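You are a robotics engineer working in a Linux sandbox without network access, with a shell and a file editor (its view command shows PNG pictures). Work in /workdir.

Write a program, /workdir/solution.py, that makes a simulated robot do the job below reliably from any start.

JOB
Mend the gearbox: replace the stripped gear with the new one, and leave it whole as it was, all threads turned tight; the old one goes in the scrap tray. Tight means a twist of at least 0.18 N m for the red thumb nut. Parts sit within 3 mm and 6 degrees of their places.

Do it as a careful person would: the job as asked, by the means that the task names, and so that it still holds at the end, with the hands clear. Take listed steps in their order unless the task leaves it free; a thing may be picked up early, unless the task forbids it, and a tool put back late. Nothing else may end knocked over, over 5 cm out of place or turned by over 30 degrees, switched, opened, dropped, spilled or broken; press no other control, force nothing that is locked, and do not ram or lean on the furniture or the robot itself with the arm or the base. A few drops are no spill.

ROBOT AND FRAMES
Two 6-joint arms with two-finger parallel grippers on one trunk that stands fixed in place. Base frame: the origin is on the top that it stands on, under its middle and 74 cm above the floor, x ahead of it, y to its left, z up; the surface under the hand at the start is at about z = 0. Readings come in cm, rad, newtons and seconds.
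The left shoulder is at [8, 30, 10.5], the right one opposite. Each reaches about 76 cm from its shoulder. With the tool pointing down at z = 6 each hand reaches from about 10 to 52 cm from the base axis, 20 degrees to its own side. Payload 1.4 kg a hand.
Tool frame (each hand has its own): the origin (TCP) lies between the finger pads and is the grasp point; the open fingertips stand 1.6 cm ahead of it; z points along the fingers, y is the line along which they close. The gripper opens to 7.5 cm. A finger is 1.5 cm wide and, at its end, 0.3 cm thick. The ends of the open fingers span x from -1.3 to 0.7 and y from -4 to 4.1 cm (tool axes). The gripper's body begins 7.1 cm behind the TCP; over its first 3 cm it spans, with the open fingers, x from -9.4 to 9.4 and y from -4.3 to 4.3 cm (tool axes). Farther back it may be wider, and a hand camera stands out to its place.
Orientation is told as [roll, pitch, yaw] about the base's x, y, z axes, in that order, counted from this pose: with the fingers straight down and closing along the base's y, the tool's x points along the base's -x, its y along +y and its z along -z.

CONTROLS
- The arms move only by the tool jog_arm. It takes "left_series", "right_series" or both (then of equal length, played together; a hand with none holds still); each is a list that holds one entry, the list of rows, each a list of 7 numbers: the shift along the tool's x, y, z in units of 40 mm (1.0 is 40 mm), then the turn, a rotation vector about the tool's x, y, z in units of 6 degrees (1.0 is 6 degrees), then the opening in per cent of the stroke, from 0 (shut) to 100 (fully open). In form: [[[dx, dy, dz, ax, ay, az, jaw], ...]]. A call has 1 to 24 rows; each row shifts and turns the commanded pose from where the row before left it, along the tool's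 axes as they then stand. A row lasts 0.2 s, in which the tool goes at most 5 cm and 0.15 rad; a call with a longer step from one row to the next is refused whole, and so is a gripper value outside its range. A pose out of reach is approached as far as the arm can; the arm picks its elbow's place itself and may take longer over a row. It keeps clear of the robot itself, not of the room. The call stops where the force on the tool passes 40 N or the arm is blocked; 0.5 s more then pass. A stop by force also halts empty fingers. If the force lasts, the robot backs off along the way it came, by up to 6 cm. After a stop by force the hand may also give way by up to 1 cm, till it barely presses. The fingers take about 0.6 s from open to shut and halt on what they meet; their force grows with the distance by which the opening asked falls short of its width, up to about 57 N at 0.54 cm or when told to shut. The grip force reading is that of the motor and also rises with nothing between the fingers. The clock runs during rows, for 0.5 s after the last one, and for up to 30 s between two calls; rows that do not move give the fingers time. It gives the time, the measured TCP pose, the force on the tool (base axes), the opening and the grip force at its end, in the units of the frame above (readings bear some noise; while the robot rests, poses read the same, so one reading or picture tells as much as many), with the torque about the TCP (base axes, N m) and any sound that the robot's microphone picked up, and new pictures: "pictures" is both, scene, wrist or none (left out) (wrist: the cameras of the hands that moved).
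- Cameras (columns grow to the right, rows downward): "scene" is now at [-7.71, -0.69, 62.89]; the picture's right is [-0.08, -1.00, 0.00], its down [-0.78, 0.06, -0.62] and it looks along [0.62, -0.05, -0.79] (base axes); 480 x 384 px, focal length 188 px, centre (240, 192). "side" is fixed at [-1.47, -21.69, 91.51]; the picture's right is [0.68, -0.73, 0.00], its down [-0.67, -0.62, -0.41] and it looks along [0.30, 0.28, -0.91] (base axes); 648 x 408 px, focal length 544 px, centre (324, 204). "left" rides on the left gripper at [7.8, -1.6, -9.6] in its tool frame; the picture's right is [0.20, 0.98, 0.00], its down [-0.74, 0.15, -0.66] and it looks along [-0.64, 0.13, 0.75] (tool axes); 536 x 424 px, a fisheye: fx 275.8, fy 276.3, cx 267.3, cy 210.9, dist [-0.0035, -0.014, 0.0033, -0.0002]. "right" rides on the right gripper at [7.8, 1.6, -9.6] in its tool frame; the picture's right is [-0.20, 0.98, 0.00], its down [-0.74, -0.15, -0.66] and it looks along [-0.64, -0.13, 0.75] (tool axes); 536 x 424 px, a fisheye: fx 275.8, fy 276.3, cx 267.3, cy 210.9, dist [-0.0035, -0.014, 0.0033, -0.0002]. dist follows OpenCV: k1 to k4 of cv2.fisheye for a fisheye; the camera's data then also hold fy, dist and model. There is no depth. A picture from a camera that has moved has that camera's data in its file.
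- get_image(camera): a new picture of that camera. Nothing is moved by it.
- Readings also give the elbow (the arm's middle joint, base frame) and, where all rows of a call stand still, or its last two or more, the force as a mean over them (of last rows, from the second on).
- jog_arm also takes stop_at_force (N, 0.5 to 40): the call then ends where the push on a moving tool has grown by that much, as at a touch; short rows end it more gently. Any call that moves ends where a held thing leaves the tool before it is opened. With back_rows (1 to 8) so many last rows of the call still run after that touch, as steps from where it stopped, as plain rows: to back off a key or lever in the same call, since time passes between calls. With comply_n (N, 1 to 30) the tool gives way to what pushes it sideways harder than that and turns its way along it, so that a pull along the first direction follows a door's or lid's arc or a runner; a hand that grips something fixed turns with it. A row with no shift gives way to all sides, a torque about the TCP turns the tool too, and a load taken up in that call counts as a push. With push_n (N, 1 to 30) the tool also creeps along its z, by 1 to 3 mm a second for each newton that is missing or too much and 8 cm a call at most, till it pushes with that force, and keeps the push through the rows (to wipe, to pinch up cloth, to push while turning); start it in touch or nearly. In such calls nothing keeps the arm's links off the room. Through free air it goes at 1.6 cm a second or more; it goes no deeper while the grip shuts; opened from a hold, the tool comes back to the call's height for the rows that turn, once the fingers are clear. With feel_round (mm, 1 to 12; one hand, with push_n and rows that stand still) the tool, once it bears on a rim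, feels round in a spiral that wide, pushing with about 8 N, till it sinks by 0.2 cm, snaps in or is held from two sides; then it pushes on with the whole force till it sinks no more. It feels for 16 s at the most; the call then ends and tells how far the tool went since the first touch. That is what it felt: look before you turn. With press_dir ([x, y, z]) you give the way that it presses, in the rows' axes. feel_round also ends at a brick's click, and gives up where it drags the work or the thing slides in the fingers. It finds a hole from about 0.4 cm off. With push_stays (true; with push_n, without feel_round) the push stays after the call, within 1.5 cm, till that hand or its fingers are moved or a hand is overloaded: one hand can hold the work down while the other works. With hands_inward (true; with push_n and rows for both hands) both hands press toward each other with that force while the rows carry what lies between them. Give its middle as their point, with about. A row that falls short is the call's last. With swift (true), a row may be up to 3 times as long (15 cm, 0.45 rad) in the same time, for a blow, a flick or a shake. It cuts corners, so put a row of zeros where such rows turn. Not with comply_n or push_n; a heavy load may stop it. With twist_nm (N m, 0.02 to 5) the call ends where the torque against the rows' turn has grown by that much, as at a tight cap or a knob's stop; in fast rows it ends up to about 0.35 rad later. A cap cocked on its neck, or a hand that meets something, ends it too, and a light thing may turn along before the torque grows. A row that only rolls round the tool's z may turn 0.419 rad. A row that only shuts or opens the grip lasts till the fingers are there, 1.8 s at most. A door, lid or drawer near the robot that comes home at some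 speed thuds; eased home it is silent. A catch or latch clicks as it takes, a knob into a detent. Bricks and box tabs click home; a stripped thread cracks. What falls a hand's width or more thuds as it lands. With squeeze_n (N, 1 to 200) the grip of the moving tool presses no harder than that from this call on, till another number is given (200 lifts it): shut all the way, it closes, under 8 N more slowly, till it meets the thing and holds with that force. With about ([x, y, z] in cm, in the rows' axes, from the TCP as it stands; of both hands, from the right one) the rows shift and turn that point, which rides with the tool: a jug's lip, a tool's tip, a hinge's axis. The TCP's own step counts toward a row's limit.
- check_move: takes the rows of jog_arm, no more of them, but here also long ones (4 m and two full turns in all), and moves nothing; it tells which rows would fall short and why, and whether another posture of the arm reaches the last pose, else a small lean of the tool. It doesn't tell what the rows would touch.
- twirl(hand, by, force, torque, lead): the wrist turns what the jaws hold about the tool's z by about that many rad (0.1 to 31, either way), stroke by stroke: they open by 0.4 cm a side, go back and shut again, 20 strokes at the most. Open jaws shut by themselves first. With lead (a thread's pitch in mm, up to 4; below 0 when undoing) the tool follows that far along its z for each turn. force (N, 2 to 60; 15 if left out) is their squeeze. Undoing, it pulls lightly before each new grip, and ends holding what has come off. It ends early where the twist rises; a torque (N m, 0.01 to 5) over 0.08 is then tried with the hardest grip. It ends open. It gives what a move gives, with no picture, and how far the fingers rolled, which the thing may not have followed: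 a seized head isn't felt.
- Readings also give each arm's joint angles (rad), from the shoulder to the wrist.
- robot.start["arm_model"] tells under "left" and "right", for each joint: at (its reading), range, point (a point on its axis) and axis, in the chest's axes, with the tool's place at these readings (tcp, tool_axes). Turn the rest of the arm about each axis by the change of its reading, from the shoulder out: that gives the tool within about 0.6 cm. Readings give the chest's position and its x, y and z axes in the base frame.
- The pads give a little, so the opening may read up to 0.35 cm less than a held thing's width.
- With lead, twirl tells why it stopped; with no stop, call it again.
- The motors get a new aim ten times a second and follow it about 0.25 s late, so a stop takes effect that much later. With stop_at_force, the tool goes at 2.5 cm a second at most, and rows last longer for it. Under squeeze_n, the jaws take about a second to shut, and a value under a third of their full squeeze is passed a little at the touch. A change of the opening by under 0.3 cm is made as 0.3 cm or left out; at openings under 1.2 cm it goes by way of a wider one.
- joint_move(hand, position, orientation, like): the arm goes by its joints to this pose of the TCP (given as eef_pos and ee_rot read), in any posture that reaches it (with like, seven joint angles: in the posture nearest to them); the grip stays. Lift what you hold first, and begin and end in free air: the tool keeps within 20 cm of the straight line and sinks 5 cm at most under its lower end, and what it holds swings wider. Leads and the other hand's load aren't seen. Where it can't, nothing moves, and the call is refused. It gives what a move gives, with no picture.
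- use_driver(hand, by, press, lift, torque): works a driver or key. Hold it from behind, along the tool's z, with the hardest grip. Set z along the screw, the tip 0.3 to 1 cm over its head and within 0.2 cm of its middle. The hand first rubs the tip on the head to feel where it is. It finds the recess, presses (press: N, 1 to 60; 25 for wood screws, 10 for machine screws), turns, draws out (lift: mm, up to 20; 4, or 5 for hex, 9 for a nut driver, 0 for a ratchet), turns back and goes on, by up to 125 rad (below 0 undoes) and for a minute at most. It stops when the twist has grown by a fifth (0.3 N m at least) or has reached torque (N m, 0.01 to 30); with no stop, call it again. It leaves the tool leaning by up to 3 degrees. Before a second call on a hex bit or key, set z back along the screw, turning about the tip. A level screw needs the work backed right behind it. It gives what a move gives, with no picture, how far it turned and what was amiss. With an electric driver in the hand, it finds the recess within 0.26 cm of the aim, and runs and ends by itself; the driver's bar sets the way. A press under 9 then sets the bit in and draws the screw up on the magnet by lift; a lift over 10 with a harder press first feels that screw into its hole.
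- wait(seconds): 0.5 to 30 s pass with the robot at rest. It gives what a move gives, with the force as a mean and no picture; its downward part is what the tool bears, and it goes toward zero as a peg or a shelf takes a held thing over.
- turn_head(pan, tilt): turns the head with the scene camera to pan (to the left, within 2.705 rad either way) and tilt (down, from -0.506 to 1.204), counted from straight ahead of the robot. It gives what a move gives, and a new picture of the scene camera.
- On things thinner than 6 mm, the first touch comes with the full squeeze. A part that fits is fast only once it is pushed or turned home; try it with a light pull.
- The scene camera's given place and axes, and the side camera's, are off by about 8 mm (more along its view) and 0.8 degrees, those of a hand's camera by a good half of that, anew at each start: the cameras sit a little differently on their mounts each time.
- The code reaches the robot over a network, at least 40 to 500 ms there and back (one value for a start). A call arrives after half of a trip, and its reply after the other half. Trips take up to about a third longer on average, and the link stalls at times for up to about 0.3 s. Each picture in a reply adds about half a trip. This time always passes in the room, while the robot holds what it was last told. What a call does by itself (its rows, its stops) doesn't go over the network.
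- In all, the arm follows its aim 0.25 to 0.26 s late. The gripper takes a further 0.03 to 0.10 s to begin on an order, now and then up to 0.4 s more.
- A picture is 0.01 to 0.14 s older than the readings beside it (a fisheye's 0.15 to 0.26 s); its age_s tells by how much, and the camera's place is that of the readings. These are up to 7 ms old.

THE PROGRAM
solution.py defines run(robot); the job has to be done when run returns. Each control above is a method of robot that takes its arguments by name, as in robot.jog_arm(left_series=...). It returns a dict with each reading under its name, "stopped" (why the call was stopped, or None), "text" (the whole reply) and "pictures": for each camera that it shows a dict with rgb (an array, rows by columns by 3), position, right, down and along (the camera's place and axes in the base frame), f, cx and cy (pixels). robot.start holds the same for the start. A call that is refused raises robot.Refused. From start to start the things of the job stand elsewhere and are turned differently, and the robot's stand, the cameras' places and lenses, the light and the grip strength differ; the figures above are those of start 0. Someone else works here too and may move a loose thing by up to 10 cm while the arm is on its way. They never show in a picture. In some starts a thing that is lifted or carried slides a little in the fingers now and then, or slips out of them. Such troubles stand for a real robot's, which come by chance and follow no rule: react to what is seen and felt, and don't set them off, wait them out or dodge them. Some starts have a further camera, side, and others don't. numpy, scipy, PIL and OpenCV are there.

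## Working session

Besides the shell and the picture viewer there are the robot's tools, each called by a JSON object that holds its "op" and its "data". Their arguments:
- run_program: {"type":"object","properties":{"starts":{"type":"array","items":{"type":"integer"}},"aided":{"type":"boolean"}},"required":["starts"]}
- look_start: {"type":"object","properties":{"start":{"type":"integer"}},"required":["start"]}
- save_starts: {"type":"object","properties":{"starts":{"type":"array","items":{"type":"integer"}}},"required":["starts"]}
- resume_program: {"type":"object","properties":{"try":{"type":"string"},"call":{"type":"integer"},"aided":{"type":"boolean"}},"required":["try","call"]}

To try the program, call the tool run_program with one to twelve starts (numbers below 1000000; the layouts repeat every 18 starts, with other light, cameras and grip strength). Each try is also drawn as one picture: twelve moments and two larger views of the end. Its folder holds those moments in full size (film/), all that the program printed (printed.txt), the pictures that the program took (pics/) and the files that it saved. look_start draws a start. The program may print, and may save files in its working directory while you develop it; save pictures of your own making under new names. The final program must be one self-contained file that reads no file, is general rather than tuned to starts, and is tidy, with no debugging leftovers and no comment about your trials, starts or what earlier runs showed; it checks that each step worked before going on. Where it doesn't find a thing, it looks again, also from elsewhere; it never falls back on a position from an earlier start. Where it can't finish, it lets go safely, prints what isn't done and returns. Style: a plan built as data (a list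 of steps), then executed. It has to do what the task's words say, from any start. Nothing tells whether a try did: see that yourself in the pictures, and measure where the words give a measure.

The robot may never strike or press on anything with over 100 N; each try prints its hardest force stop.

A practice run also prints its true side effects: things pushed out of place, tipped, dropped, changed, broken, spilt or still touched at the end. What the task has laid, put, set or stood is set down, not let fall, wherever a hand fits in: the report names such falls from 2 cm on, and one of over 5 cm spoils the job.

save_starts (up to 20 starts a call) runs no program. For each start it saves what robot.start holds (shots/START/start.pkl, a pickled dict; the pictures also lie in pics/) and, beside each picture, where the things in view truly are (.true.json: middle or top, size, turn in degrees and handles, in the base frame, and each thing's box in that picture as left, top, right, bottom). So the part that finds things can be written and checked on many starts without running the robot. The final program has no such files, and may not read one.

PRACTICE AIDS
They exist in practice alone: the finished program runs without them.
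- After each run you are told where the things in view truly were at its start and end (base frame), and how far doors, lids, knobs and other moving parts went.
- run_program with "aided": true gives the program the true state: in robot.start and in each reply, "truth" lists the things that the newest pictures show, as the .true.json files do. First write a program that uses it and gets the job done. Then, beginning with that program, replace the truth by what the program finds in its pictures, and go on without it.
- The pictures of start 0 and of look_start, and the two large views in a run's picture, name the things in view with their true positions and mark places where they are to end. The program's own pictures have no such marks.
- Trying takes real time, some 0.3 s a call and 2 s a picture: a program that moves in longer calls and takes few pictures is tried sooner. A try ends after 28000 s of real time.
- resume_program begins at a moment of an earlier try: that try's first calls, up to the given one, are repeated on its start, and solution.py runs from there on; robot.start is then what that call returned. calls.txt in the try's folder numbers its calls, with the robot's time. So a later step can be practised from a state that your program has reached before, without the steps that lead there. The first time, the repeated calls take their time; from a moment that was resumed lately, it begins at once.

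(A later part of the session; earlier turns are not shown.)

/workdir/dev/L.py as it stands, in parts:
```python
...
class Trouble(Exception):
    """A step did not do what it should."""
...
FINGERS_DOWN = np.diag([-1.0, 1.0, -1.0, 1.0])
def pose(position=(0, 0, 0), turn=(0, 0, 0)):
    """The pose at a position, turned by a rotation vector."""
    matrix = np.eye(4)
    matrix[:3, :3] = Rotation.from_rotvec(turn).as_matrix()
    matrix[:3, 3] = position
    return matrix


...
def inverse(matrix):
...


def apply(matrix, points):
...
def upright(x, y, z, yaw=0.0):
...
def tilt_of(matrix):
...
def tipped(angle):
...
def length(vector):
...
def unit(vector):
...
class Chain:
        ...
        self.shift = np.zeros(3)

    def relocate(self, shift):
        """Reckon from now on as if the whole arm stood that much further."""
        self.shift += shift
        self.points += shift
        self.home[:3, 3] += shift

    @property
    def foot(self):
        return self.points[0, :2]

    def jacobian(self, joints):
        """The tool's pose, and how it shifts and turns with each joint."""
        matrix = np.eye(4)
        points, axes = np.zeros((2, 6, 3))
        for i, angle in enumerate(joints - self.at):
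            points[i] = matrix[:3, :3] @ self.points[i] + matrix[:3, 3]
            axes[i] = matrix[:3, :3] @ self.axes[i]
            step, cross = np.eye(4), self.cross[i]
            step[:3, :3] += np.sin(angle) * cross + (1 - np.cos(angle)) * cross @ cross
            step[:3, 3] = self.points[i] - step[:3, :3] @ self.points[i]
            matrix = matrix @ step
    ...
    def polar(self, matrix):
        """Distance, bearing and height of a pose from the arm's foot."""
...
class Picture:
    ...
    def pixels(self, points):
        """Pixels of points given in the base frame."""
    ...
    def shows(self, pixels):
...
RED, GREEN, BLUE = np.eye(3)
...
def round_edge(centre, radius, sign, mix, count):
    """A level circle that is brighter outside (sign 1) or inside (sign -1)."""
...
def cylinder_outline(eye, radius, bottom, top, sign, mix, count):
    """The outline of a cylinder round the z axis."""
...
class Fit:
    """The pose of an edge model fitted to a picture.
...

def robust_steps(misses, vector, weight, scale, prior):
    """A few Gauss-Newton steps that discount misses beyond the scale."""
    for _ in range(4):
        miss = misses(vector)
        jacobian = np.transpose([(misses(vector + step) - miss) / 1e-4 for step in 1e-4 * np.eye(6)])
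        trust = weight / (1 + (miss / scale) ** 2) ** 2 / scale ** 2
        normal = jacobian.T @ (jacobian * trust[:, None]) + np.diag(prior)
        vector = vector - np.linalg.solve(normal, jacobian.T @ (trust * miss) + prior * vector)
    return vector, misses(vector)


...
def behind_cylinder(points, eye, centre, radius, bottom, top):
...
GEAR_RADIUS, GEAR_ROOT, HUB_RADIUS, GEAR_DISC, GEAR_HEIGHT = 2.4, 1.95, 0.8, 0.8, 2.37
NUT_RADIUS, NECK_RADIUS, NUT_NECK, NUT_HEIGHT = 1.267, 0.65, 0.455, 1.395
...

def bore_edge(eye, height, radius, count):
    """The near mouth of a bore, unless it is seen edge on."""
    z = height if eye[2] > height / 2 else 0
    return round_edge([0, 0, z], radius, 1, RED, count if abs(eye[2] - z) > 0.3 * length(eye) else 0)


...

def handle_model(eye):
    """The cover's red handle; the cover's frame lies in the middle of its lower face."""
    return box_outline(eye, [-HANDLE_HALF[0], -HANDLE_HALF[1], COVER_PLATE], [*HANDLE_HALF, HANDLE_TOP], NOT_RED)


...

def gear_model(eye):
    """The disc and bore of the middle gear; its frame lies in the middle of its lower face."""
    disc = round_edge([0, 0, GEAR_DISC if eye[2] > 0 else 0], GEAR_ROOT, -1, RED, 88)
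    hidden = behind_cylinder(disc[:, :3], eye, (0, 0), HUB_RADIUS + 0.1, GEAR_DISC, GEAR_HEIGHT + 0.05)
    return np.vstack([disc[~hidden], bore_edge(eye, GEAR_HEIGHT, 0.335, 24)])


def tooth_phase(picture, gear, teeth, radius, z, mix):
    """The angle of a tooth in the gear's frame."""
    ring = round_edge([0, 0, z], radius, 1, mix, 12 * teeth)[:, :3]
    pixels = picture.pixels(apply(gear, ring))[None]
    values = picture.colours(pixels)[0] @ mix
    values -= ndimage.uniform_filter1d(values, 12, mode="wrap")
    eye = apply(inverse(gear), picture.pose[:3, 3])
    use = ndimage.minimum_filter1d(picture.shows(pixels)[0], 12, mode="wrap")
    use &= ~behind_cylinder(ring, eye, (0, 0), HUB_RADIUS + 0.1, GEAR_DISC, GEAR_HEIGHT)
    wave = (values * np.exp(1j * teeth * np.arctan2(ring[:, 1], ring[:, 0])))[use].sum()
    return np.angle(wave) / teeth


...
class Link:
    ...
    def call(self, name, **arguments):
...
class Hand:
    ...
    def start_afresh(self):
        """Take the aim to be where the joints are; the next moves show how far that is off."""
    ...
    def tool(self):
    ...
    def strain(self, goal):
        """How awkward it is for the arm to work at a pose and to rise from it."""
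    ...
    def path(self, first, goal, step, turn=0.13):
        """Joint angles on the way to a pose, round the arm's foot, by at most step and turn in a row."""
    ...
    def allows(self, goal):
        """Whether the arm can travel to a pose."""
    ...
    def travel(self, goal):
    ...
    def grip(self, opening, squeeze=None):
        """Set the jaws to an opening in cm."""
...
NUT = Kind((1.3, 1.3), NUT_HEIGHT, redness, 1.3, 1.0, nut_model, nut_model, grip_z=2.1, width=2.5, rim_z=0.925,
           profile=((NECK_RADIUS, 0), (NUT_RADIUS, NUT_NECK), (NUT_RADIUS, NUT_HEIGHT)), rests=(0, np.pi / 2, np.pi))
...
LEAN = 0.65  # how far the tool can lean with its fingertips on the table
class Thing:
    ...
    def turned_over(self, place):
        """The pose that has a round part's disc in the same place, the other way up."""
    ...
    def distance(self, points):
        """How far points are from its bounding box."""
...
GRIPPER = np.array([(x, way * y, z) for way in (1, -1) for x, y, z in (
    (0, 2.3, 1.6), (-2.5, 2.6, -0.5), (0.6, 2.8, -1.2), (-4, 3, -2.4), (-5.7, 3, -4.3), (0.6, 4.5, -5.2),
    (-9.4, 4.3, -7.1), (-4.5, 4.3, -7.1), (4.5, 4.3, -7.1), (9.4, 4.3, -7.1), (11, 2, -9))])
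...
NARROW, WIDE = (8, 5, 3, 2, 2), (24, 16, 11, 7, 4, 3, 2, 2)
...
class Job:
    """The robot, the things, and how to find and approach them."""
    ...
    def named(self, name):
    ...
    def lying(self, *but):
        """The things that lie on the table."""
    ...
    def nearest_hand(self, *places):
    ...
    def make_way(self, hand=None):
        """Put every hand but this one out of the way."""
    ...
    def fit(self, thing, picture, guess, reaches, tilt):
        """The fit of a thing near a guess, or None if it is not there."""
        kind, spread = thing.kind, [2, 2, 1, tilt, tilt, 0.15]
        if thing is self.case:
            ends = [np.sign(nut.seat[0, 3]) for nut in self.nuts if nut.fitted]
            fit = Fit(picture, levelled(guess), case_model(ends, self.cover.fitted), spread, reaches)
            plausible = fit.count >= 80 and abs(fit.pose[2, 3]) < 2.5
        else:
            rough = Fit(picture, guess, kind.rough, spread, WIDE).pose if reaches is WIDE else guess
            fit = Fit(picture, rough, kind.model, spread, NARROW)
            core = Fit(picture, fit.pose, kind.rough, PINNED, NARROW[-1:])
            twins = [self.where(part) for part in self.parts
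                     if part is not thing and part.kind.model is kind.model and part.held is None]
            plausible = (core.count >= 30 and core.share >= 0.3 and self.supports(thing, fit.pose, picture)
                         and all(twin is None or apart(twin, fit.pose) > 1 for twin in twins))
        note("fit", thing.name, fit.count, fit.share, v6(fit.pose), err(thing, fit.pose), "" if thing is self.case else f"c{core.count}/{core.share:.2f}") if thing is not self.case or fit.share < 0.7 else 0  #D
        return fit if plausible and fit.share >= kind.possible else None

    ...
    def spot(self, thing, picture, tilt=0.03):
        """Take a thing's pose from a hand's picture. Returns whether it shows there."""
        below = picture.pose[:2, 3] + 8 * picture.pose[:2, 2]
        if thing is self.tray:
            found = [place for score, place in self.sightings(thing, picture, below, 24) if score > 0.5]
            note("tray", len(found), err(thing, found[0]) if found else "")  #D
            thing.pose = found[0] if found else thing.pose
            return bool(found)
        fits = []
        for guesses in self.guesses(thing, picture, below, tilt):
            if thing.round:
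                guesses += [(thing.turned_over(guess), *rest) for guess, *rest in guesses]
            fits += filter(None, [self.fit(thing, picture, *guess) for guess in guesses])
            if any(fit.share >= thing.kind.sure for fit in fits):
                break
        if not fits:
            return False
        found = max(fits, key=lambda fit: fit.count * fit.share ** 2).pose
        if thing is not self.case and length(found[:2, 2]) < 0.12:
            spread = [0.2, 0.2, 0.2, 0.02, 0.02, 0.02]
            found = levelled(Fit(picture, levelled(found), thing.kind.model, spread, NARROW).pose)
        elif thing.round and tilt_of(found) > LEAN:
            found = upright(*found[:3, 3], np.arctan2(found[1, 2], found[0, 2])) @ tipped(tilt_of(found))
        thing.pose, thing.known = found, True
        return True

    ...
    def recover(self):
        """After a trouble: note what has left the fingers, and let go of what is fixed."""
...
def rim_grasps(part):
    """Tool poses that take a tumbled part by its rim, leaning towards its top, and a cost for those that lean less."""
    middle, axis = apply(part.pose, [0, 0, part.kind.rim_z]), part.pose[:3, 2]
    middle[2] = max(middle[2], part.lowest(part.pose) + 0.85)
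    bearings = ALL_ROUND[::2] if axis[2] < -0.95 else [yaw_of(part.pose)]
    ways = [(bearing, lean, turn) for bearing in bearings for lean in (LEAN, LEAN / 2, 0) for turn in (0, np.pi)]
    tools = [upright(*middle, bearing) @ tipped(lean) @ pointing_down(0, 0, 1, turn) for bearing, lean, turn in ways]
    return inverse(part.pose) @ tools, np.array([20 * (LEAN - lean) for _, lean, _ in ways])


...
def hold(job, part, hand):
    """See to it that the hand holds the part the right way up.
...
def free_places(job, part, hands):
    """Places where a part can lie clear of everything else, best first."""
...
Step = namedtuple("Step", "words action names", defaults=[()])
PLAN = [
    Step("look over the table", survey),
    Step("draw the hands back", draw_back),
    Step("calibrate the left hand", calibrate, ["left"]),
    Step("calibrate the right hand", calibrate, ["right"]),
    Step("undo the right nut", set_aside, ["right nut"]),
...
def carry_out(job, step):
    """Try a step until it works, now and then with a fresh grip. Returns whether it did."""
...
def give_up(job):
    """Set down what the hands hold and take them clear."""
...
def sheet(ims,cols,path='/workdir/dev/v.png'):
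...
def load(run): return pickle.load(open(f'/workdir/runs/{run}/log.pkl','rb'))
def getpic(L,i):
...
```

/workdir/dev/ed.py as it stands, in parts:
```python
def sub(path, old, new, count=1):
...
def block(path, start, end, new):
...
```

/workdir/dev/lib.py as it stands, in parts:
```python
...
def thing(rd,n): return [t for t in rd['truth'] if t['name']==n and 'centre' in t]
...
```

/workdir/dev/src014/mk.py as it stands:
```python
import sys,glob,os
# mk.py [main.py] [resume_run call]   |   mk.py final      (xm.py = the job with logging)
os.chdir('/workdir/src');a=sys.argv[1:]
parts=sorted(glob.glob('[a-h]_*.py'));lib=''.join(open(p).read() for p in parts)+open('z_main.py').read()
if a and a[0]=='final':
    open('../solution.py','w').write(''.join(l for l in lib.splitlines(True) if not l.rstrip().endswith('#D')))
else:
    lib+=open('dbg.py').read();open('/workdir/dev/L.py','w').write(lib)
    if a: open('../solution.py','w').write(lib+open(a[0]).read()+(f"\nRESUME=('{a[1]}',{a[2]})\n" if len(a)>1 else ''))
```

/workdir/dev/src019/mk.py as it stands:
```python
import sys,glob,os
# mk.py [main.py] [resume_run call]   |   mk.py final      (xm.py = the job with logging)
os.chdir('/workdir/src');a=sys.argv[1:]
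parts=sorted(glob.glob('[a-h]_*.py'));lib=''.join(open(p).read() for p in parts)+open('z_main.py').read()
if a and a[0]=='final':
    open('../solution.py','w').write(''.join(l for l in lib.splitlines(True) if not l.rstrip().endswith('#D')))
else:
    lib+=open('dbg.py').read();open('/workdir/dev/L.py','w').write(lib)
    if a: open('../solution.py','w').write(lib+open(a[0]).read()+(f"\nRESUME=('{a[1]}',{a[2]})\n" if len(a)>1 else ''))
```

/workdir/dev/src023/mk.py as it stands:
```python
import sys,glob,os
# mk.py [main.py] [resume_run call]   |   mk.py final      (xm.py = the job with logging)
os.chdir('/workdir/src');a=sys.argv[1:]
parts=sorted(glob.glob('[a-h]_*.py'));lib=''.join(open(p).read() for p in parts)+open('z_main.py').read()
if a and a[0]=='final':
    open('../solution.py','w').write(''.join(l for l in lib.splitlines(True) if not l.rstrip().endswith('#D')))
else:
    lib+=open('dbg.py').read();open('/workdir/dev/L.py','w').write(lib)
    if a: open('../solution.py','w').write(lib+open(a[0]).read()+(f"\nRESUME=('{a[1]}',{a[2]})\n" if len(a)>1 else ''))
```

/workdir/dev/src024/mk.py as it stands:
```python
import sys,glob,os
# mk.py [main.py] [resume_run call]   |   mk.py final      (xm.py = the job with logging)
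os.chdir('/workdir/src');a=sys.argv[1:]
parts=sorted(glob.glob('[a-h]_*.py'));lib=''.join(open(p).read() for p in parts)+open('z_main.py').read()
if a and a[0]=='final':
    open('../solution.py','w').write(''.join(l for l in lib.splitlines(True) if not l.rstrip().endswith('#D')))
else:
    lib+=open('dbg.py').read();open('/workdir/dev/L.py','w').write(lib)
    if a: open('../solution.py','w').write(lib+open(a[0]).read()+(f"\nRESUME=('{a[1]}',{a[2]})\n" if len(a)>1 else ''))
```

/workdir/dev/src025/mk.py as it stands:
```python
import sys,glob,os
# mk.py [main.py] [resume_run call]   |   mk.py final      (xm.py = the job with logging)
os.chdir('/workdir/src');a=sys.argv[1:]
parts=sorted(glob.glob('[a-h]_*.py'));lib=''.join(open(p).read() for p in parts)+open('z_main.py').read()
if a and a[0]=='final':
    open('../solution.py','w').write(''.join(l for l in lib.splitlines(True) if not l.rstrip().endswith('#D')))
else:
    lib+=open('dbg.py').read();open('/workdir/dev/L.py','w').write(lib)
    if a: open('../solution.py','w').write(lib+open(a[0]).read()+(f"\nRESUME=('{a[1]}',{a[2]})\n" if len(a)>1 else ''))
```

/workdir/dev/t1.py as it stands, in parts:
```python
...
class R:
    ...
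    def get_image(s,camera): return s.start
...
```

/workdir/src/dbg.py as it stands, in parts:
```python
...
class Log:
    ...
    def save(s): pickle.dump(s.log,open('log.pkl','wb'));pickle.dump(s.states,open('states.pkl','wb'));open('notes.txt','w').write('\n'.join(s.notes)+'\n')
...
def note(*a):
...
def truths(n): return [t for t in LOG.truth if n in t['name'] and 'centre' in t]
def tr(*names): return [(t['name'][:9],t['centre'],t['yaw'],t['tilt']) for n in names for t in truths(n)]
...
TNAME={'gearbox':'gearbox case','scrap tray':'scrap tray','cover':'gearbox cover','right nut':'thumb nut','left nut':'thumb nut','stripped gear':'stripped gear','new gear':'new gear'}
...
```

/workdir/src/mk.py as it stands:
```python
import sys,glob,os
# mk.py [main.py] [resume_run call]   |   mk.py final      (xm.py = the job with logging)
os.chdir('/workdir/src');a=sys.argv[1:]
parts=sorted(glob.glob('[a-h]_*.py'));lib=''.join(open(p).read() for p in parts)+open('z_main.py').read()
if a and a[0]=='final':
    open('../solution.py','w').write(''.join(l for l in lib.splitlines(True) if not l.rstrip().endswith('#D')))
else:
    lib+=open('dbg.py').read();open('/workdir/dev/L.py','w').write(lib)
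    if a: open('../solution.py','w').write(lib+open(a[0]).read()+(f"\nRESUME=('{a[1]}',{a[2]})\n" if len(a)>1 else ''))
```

View /workdir/dev/v.png

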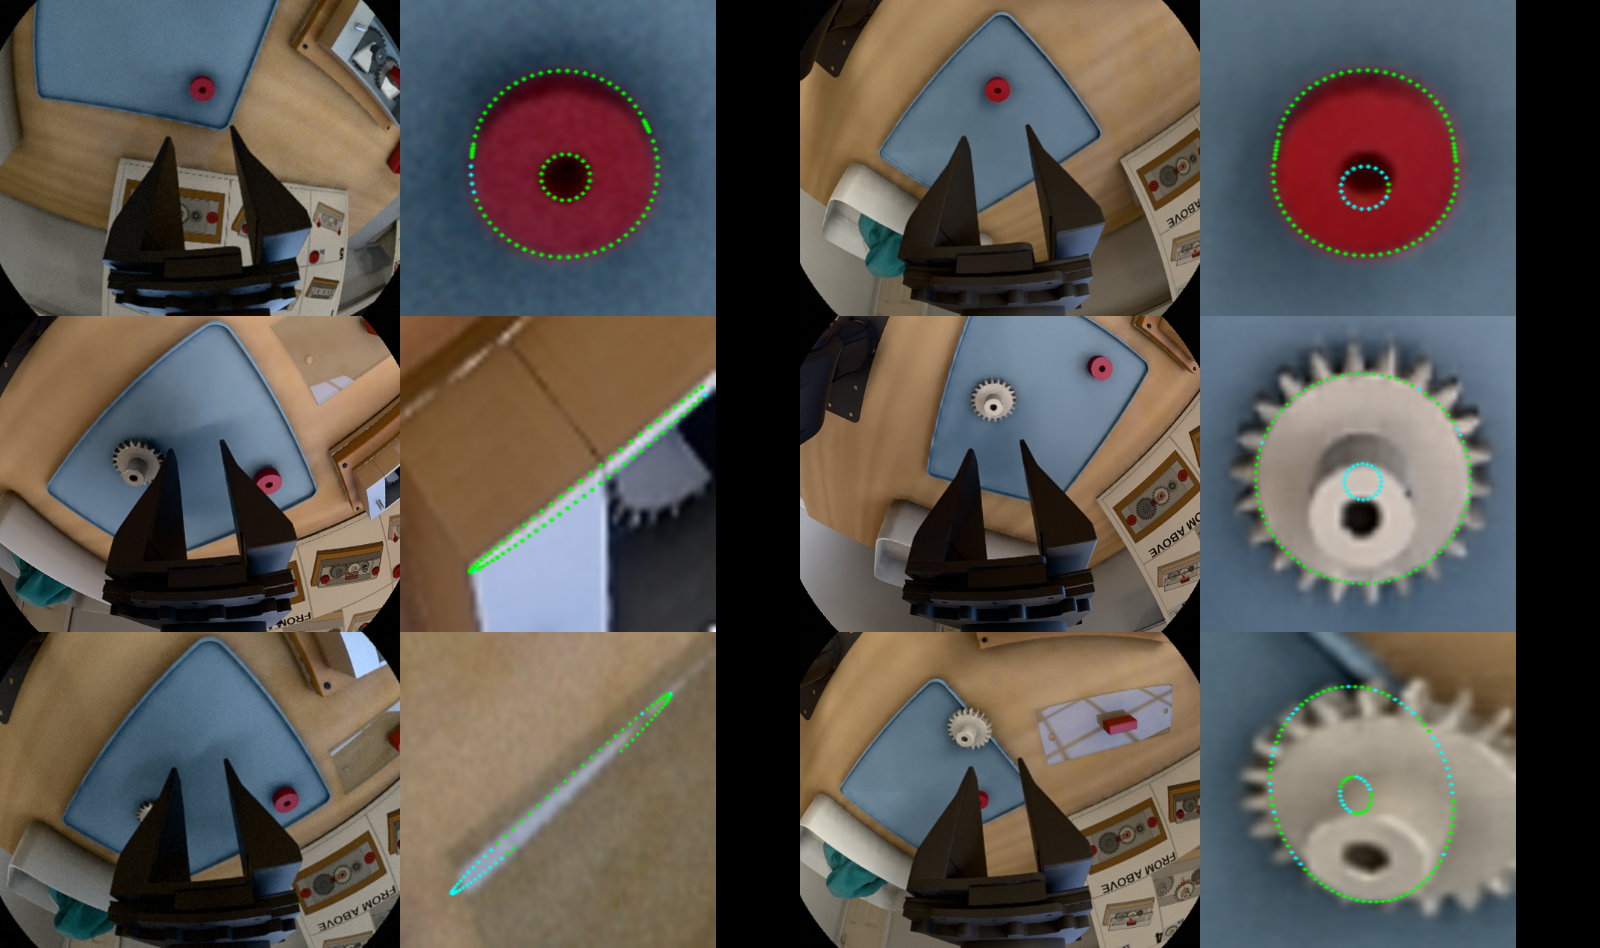

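```bash
cd /workdir && python3 - <<'E'
import sys; sys.path.insert(0,'dev')
from ed import *
A,B,C,D,E_,F,G,Z=['src/'+n+'.py' for n in 'a_geo b_cam c_things d_hand e_find f_job g_steps z_main'.split()]
block(C,'def bore_edge(','def handle_model','''def edge_on(eye, z):
    """Whether a level face at this height is seen too flatly to make it out."""
    return abs(eye[2] - z) < 0.3 * length(eye)


def nut_model(eye):
    """A thumb nut, a disc on a short neck; its frame lies in the middle of its lower face."""
    sizes, edges = [(NUT_RADIUS, NUT_NECK, NUT_HEIGHT), (NECK_RADIUS, 0, NUT_NECK)], []
    for own, (radius, bottom, top), count in zip(sizes, sizes[::-1], (64, 32)):
        outline = cylinder_outline(eye, *own, 1, GREEN, count)
        beyond = 2 * outline[:, :3] - eye
        edges.append(outline[~behind_cylinder(beyond, eye, (0, 0), radius, bottom - 0.03, top + 0.03)])
    face = NUT_HEIGHT if eye[2] > 0 else 0
    if not edge_on(eye, face):
        edges.append(round_edge([0, 0, face], 0.325, 1, RED, 20))
    if eye[2] < -0.6 * length(eye):
        edges.append(round_edge([0, 0, 0], NECK_RADIUS, -1, RED, 20))
    return np.vstack(edges)


''')
block(C,'def gear_model(eye):','def tooth_phase','''def gear_model(eye):
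    """The disc and bore of the middle gear; its frame lies in the middle of its lower face."""
    face, mouth = (GEAR_DISC, GEAR_HEIGHT) if eye[2] > 0 else (0, 0)
    disc = round_edge([0, 0, face], GEAR_ROOT, -1, RED, 88)
    hidden = behind_cylinder(disc[:, :3], eye, (0, 0), HUB_RADIUS + 0.1, GEAR_DISC, GEAR_HEIGHT + 0.05)
    edges = np.vstack([disc[~hidden], round_edge([0, 0, mouth], 0.335, 1, RED, 24)])
    return edges[:0] if edge_on(eye, face) else edges


''')
sub(B,'''

def robust_steps(''','''
    @property
    def score(self):
        return self.count * self.share ** 2


def robust_steps(''')
sub(F,'''            if thing.round:
                guesses += [(thing.turned_over(guess), *rest) for guess, *rest in guesses]
''','')
sub(F,'max(fits, key=lambda fit: fit.count * fit.share ** 2).pose','max(fits, key=lambda fit: fit.score).pose')
sub(F,'''            core = Fit(picture, fit.pose''','''            if thing.round and not thing.fitted and fit.share > 0.4:
                other = Fit(picture, thing.turned_over(fit.pose), kind.model, spread, NARROW)
                fit = other if other.score > 1.15 * fit.score else fit
            core = Fit(picture, fit.pose''')
sub(F,'''        return fit if plausible and fit.share >= kind.possible else None''','''        least = kind.sure if thing.round and tilt_of(fit.pose) > LEAN else kind.possible
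        return fit if plausible and fit.share >= least else None''')
sub(G,'''    return inverse(part.pose) @ tools, np.array([20 * (LEAN - lean) for _, lean, _ in ways])
''','''    views = np.array([unit(apply(tool, [7.8, 0, -9.6]) + [0, 0, 4] - middle) @ axis for tool in tools])
    return inverse(part.pose) @ tools, 20 * (LEAN - np.array(ways)[:, 1]) + 10 * (np.abs(views) < 0.5)
''')
sub(G,'''    """Tool poses that take a tumbled part by its rim, leaning towards its top, and a cost for those that lean less."""''',
'''    """Tool poses that take a tumbled part by its rim, with costs: best lean far towards its top and see its face."""''')
E
python3 src/mk.py; cd dev; python3 t29.py | awk '!/^fit/ || $5>0.45'; for n in nut "new gear" stripped; do for m in near stale; do timeout 280 python3 t24.py "$n" $m 1 2>&1 | cut -c1-260 | grep -v "^core"; done; done
```

```text
[34.60587389 -0.9314504  -0.09958162] [33.2 21.2  0.2]
fit left nut 106 0.92 [24.72 2.12 0.90 123.87 129.16 -1.04]  c106/0.92
fit left nut 106 0.92 [24.73 2.13 0.89 123.30 129.70 -1.88]  c106/0.92
True [ 24.7   2.1   0.9 124.6 129.9  -0. ] [24.71981383  2.13599838 -1.1817054 ]
nut near 71 missed 0 wrong 0 cpu [0.1 1. ] z err [-0.7 -0.5 -0.3 -0.2 -0.1]
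low 69 count [82. 90. 94.] share [ 78.   92.   97.7 100. ]
tilted 2 count [76.  76.1 76.5] share [74.  75.3 77.4 80.8]
nut stale 71 missed 0 wrong 0 cpu [0.1 1. ] z err [-0.7 -0.5 -0.3 -0.2 -0.1]
low 69 count [83. 90. 94.] share [ 82.   93.2  96.  100. ]
tilted 2 count [73.  73.4 75. ] share [72.  73.5 75.9 79.8]
new gear near 62 missed 1 wrong 0 cpu [0.1 1.7] z err [-0.5 -0.4 -0.3 -0.1  0.3]
   019_start14 289 False [ 0.1 -0.  -0.1] tilt 0/0 z 1.6 34/0.31
low 41 count [31. 76. 99.] share [73.2 81.2 84.6 91.1]
high 15 count [81.  83.4 90. ] share [79.6 85.4 86.5 88.6]
tilted 5 count [76.  78.4 90. ] share [66.7 71.4 78.4 80.8]
new gear stale 62 missed 1 wrong 0 cpu [0.2 1.6] z err [-0.5 -0.4 -0.3 -0.1  0.1]
   019_start14 289 False [ 0.5 -0.  -0.4] tilt 0/0 z 1.6 33/0.29
low 41 count [34. 77. 99.] share [78.  80.4 85.1 90. ]
high 15 count [84.  85.8 91. ] share [78.3 87.4 89.1 91.5]
tilted 5 count [77.  78.6 91. ] share [68.3 74.3 83.3 86.3]
stripped near 26 missed 0 wrong 0 cpu [0.1 0.6] z err [-0.6 -0.4 -0.3 -0.2 -0.1]
low 7 count [ 62.   67.4 103. ] share [68.2 68.3 74.2 86.7]
high 19 count [77.  81.4 88. ] share [66.7 69.4 70.8 76.9]
stripped stale 26 missed 0 wrong 0 cpu [0.1 0.5] z err [-0.6 -0.4 -0.3 -0.2 -0.1]
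low 7 count [ 61.   65.8 101. ] share [67.6 67.9 74.1 85. ]
high 19 count [76. 81. 88.] share [65.  66.7 70.  75. ]
```

```bash
cd /workdir && cat > src/xf.py <<'E'
# harness: let the new gear and a nut fall with a tilt, several times, and have them put back upright
import random
RNG=random.Random()
def where(part): return [(t['centre'],t['tilt']) for t in truths(TNAME[part.name]) if t['centre'][2]<6 or part.kind is not NUT]
def drop(job,part):
    hand=job.nearest_hand(job.where(part));hold(job,part,hand)
    place=RNG.choice(free_places(job,part,[hand])[:60]);bearing=hand.chain.polar(place)[1];lean=RNG.uniform(*LEANS_AT)
    poses=[upright(*place[:2,3],RNG.uniform(*HEIGHT),bearing+w*np.pi/2)@tipped(s*lean)@FINGERS_DOWN for w in (1,-1) for s in (1,-1)]
    poses=[p for p in poses if hand.strain(p)<15 and min(t.distance(apply(p,GRIPPER)).min() for t in job.lying())>2 and apply(p,GRIPPER)[:,2].min()>1.5 and hand.allows(p)]
    if not poses: raise Trouble('harness: no pose')
    hand.travel(RNG.choice(poses));at=(hand.tool()@part.held)[:3,3]
    hand.grip(part.width+1);hand.grip(0);hand.link.call('wait',seconds=1.5);hand.link.call('get_image',camera='scene')
    note('DROP',part.name,at,lean,where(part));hand.start_afresh();job.recover()
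LEANS_AT=(.8,1.35);HEIGHT=(8,12)
def run(robot):
    r=Log(robot);RNG.seed(int(r.start['pictures']['scene']['rgb'].sum()));job=Job(r)
    try:
        for step in PLAN[:4]: assert carry_out(job,step)
        for name in ['new gear']*4+['right nut']*5:
            part=job.named(name)
            if not carry_out(job,Step('drop',drop,[name])): break
            ok=carry_out(job,Step('recover',set_aside,[name]));job.make_way();r.get_image(camera='scene');note('END',ok,where(part),tr('gearbox case','blue spares'))
            if not ok and name!='new gear': break
        give_up(job)
    finally: r.save()
E
python3 src/mk.py xf.py
```

```text
(no output)
```

{"op": "run_program", "data": {"starts": [1,3], "aided": true}}

```text
start 1: the program ran to its end; ended at 2782 s after 1676 calls; force stops 0; side effects: none; picture: runs/027_start1/film.png
truly, at the start (base frame, cm): gearbox case middle [21.0, -3.2, 3.2], turned -86.0 degrees; small gear middle [20.7, 1.6, 3.9], turned -86.0 degrees; large gear middle [21.3, -6.9, 3.9], turned -86.0 degrees; new gear middle [26.2, -25.4, 1.6], turned -78.0 degrees; gearbox cover middle [21.0, -3.2, 6.4], turned -86.0 degrees; red thumb nut middle [20.5, 5.2, 6.4], turned -86.0 degrees; red thumb nut middle [21.6, -11.6, 6.4], turned -86.0 degrees; stripped gear middle [21.1, -2.0, 3.9], turned -78.0 degrees; scrap tray top [24.0, 23.1, 0.4], turned -101.0 degrees; blue spares tray middle [30.6, -31.1, 0.5], turned -86.0 degrees; scrap tray middle [24.0, 23.1, 1.6], turned -101.0 degrees; green plug middle [26.0, 43.2, 0.7], turned 180.0 degrees; blue plug middle [20.7, 43.4, 0.7], turned -180.0 degrees; yellow plug middle [15.5, 43.2, 0.7], turned 180.0 degrees; gearbox leaflet middle [56.4, 1.7, 13.3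], turned -99.0 degrees; shirt basket middle [34.0, -63.2, 4.0], turned 180.0 degrees
truly, at the end (base frame, cm): gearbox case middle [21.0, -3.2, 3.2], turned -86.0 degrees; small gear middle [20.7, 1.6, 3.9], turned -86.0 degrees; large gear middle [21.3, -6.9, 3.9], turned -86.0 degrees; new gear middle [34.1, -31.6, 1.8], turned 167.0 degrees; gearbox cover middle [21.0, -3.2, 6.4], turned -86.0 degrees; red thumb nut middle [20.5, 5.2, 6.4], turned -86.0 degrees; red thumb nut middle [21.6, -11.6, 6.4], turned -86.0 degrees; stripped gear middle [21.1, -2.0, 3.9], turned -78.0 degrees; scrap tray top [24.0, 23.1, 0.4], turned -101.0 degrees; blue spares tray middle [30.6, -31.1, 0.5], turned -86.0 degrees; scrap tray middle [24.0, 23.1, 1.6], turned -101.0 degrees; green plug middle [26.0, 43.2, 0.7], turned 180.0 degrees; blue plug middle [20.7, 43.4, 0.7], turned -180.0 degrees; yellow plug middle [15.5, 43.2, 0.7], turned 180.0 degrees; teal club t-shirt middle [33.1, -64.2, 3.9], its own corners (two of the hem, then the upper outer ends) [[41.2, -64.7, 0.6], [33.6, -66.5, 0.5], [31.5, -54.4, 0.5], [39.2, -71.5, 0.7]], the middle of its top edge [23.9, -58.9, 0.6], 17% lying open; shirt basket middle [34.0, -63.2, 4.0], turned 180.0 degrees
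Attempt 1 to recover failed: the new gear is not where it was.
Attempt 2 to recover failed: the new gear does not stay where it is seen.
Attempt 3 to recover failed: the new gear does not stay where it is seen.
Attempt 4 to recover failed: the new gear is not to be found.
Attempt 5 to recover failed: the new gear does not stay where it is seen.
Attempt 6 to recover failed: the right hand cannot get to [ 50.2 -11.    1.4].
Attempt 7 to recover failed: the right hand cannot get to [17.3  5.2  2.7].
Attempt 8 to recover failed: the new gear does not stay where it is seen.
Attempt 1 to drop failed: the new gear does not stay where it is seen.
Attempt 2 to drop failed: the right hand cannot get to [ 50.5 -11.    1.5].
Attempt 3 to drop failed: the right hand cannot get to [ 49.7 -10.6   3.3].
Attempt 4 to drop failed: the right hand cannot get to [ 49.4 -10.1   3.4].
Attempt 5 to drop failed: the left hand cannot get to [ 33.3 -33.6   2.1].
Attempt 6 to drop failed: the new gear does not stay where it is seen.
Attempt 7 to drop failed: the new gear does not stay where it is seen.
Attempt 8 to drop failed: the new gear does not stay where it is seen.

start 3: the program ran to its end; ended at 2549 s after 1480 calls; force stops 1, the hardest at 40 N; side effects: none; picture: runs/027_start3/film.png
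truly, at the start (base frame, cm): gearbox case middle [25.1, -2.9, 3.2], turned -86.0 degrees; small gear middle [24.7, 1.9, 3.9], turned -86.0 degrees; large gear middle [25.3, -6.6, 3.9], turned -86.0 degrees; new gear middle [18.7, -24.2, 1.6], turned -80.0 degrees; gearbox cover middle [25.1, -2.9, 6.4], turned -86.0 degrees; red thumb nut middle [24.5, 5.5, 6.4], turned -86.0 degrees; red thumb nut middle [25.6, -11.3, 6.4], turned -86.0 degrees; stripped gear middle [25.1, -1.7, 3.9], turned -78.0 degrees; scrap tray top [21.7, 20.6, 0.4], turned -97.0 degrees; blue spares tray middle [22.9, -30.1, 0.5], turned -88.0 degrees; gearbox leaflet middle [47.9, -8.7, 13.3], turned -85.0 degrees; scrap tray middle [21.7, 20.6, 1.6], turned -97.0 degrees; green plug middle [21.0, 43.2, 0.7], turned 180.0 degrees; yellow plug middle [10.5, 43.2, 0.7], turned 180.0 degrees; shirt basket middle [29.0, -63.2, 4.0], turned 180.0 degrees; teal club t-shirt middle [28.1, -64.2, 3.9], its own corners (two of the hem, then the upper outer ends) [[36.2, -64.7, 0.6], [28.6, -66.5, 0.5], [26.5, -54.4, 0.5], [34.2, -71.5, 0.7]], the middle of its top edge [18.9, -58.9, 0.6], 17% lying open
truly, at the end (base frame, cm): gearbox case middle [25.1, -2.9, 3.2], turned -86.0 degrees; small gear middle [24.7, 1.9, 3.9], turned -86.0 degrees; large gear middle [25.3, -6.6, 3.9], turned -86.0 degrees; new gear middle [26.6, -38.3, 1.8], turned -40.0 degrees; gearbox cover middle [25.1, -2.9, 6.4], turned -86.0 degrees; red thumb nut middle [24.5, 5.5, 6.4], turned -86.0 degrees; red thumb nut middle [25.6, -11.3, 6.4], turned -86.0 degrees; stripped gear middle [25.1, -1.7, 3.9], turned -78.0 degrees; scrap tray top [21.7, 20.6, 0.4], turned -97.0 degrees; blue spares tray middle [22.9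, -30.1, 0.5], turned -88.0 degrees; scrap tray middle [21.7, 20.6, 1.6], turned -97.0 degrees; green plug middle [21.0, 43.2, 0.7], turned 180.0 degrees; gearbox leaflet middle [52.3, -6.7, 13.3], turned -95.0 degrees; shirt basket middle [29.0, -63.2, 4.0], turned 180.0 degrees; teal club t-shirt middle [28.1, -64.2, 3.9], its own corners (two of the hem, then the upper outer ends) [[36.2, -64.7, 0.6], [28.6, -66.5, 0.5], [26.5, -54.4, 0.5], [34.2, -71.5, 0.7]], the middle of its top edge [18.9, -58.9, 0.6], 17% lying open
Attempt 1 to drop failed: harness: no pose.
Attempt 2 to drop failed: harness: no pose.
Attempt 1 to recover failed: the new gear is not where it was.
Attempt 2 to recover failed: the right hand was stopped in row 2 (right hand): the force on the tool passed its limit at 40 N (the readings are from after the stop); the commanded pose is now the measured one.
Attempt 3 to recover failed: the fingers do not get down beside the new gear.
Attempt 4 to recover failed: the new gear is not where it was.
Attempt 1 to recover failed: the new gear is not to be found.
Attempt 2 to recover failed: the new gear is not to be found.
Attempt 3 to recover failed: the new gear does not stay where it is seen.
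Attempt 4 to recover failed: the new gear is not to be found.
Attempt 5 to recover failed: the new gear does not stay where it is seen.
Attempt 6 to recover failed: the right hand cannot get to [23.5  9.2  3.1].
Attempt 7 to recover failed: the left hand cannot get to [22.5 -7.2  1.3].
Attempt 8 to recover failed: the new gear is not to be found.
Attempt 1 to drop failed: the right hand cannot get to [23.5  9.2  3. ].
Attempt 2 to drop failed: the new gear does not stay where it is seen.
Attempt 3 to drop failed: the new gear is not to be found.
Attempt 4 to drop failed: the new gear does not stay where it is seen.
Attempt 5 to drop failed: the right hand cannot get to [23.5  9.4  2.7].
Attempt 6 to drop failed: the new gear does not stay where it is seen.
Attempt 7 to drop failed: the new gear is not to be found.
Attempt 8 to drop failed: the left hand cannot get to [27.8  3.  -0.1].
```

```bash
cd /workdir/dev && python3 ../src/mk.py; for s in 1 3; do echo == $s; grep -E "DROP|END|TROUBLE|set down|STOP|SOUND" ../runs/027_start$s/notes.txt | cut -c1-170 | head -26; done; cat > t31.py <<'E'
# crops of tumbled parts in wrist pictures: t31.py RUN name [first]
from L import *
import sys
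L=load(sys.argv[1]);name=sys.argv[2];first=int(sys.argv[3]) if len(sys.argv)>3 else 0;ims=[]
for i,(n,k,o) in enumerate(L):
    if 'dbg' not in o or i<first: continue
    p=getpic(L,i);T=[t for t in p.truth if name in t['name'] and t.get('tilt',0)>30]
    if not T: continue
    t=T[0];c=p.pixels(np.array([t['centre']]))[0];d=length(p.pose[:3,3]-t['centre'])
    if d>27 or not p.shows(c[None,None]).all(): continue
    h=276*t['size'][0]/d*.95;M=np.array([[110/h,0,110-c[0]*110/h],[0,110/h,110-c[1]*110/h]]);im=cv2.warpAffine(p.rgb,M,(220,220),flags=cv2.INTER_CUBIC)
    cv2.putText(im,f"{i} t{t['tilt']} d{d:.0f}",(3,14),0,.5,(0,255,0),1);ims.append(im)
print(len(ims));sheet(ims[:24],6)
E
python3 t31.py 027_start3 "new gear"; cp v.png v3.png;  python3 t31.py 027_start1 "new gear"; python3 -c "
import cv2,numpy as np;cv2.imwrite('v.png',np.vstack([cv2.imread('v3.png')[:660],cv2.imread('v.png')[:440]]))"
```

```text
== 1
[69] DROP new gear [31.80 -37.76 7.08] 1.14 [[[32.20 -39.20 1.60] 0]]
[95] set down new gear 0.05 [-0.20 -0.40 5.30]
[100] END True [[[34.40 -32.40 1.60] 0]] [[gearbox c [21.00 -3.20 3.20] -86.00 0] [blue spar [30.60 -31.10 0.50] -86.00 0]]
[122] DROP new gear [35.10 -29.20 9.24] 0.98 [[[35.50 -37.50 1.60] 180]]
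[137] TROUBLE the new gear is not where it was
[165] set down new gear -0.08 [-0.30 0.10 5.50]
[197] set down new gear 0.01 [-0.70 0.30 2.30]
[355] TROUBLE the new gear does not stay where it is seen
[423] TROUBLE the new gear does not stay where it is seen
[466] TROUBLE the new gear is not to be found
[581] TROUBLE the new gear does not stay where it is seen
[586] TROUBLE the right hand cannot get to [ 50.2 -11.    1.4]
[625] TROUBLE the right hand cannot get to [17.3  5.2  2.7]
[830] TROUBLE the new gear does not stay where it is seen
[832] END False [[[34.10 -31.60 1.80] 133]] [[gearbox c [21.00 -3.20 3.20] -86.00 0] [blue spar [30.60 -31.10 0.50] -86.00 0]]
[946] TROUBLE the new gear does not stay where it is seen
[983] TROUBLE the right hand cannot get to [ 50.5 -11.    1.5]
[988] TROUBLE the right hand cannot get to [ 49.7 -10.6   3.3]
[1036] TROUBLE the right hand cannot get to [ 49.4 -10.1   3.4]
[1145] TROUBLE the left hand cannot get to [ 33.3 -33.6   2.1]
[1344] TROUBLE the new gear does not stay where it is seen
[1486] TROUBLE the new gear does not stay where it is seen
[1675] TROUBLE the new gear does not stay where it is seen
== 3
[70] DROP new gear [26.68 -34.13 6.53] 0.88 [[[25.40 -36.20 1.60] 0]]
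[99] set down new gear 0.23 [-0.20 0.70 9.30]
[104] END True [[[27.10 -23.60 1.60] 0]] [[gearbox c [25.10 -2.90 3.20] -86.00 0] [blue spar [22.90 -30.10 0.50] -88.00 0]]
[120] TROUBLE harness: no pose
[120] TROUBLE harness: no pose
[126] set down new gear 0.22 [0.70 -0.30 7.50]
[151] DROP new gear [26.49 -34.09 8.02] 0.93 [[[25.70 -33.80 1.60] 180]]
[181] set down new gear -0.17 [0.30 -0.90 3.80]
[197] TROUBLE the new gear is not where it was
[212] STOP right stopped in row 2 (right hand): the force on the tool passed its limit 
[212] TROUBLE the right hand was stopped in row 2 (right hand): the force on the tool passed its limit at 40 N (the readings are from after the stop); the commanded pose 
[229] TROUBLE the fingers do not get down beside the new gear
[241] TROUBLE the new gear is not where it was
[266] set down new gear -0.08 [-0.30 -1.10 7.60]
[301] set down new gear -0.06 [-0.60 -1.60 5.70]
[328] set down new gear 0.19 [0.50 0.40 10.30]
[333] END True [[[27.10 -23.60 1.60] 0]] [[gearbox c [25.10 -2.90 3.20] -86.00 0] [blue spar [22.90 -30.10 0.50] -88.00 0]]
[355] DROP new gear [27.00 -30.02 8.15] 0.88 [[[26.60 -38.30 1.80] 133]]
[430] TROUBLE the new gear is not to be found
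[532] TROUBLE the new gear is not to be found
[656] TROUBLE the new gear does not stay where it is seen
[701] TROUBLE the new gear is not to be found
[780] TROUBLE the new gear does not stay where it is seen
[819] TROUBLE the right hand cannot get to [23.5  9.2  3.1]
[912] TROUBLE the left hand cannot get to [22.5 -7.2  1.3]
[1020] TROUBLE the new gear is not to be found
32
72
```

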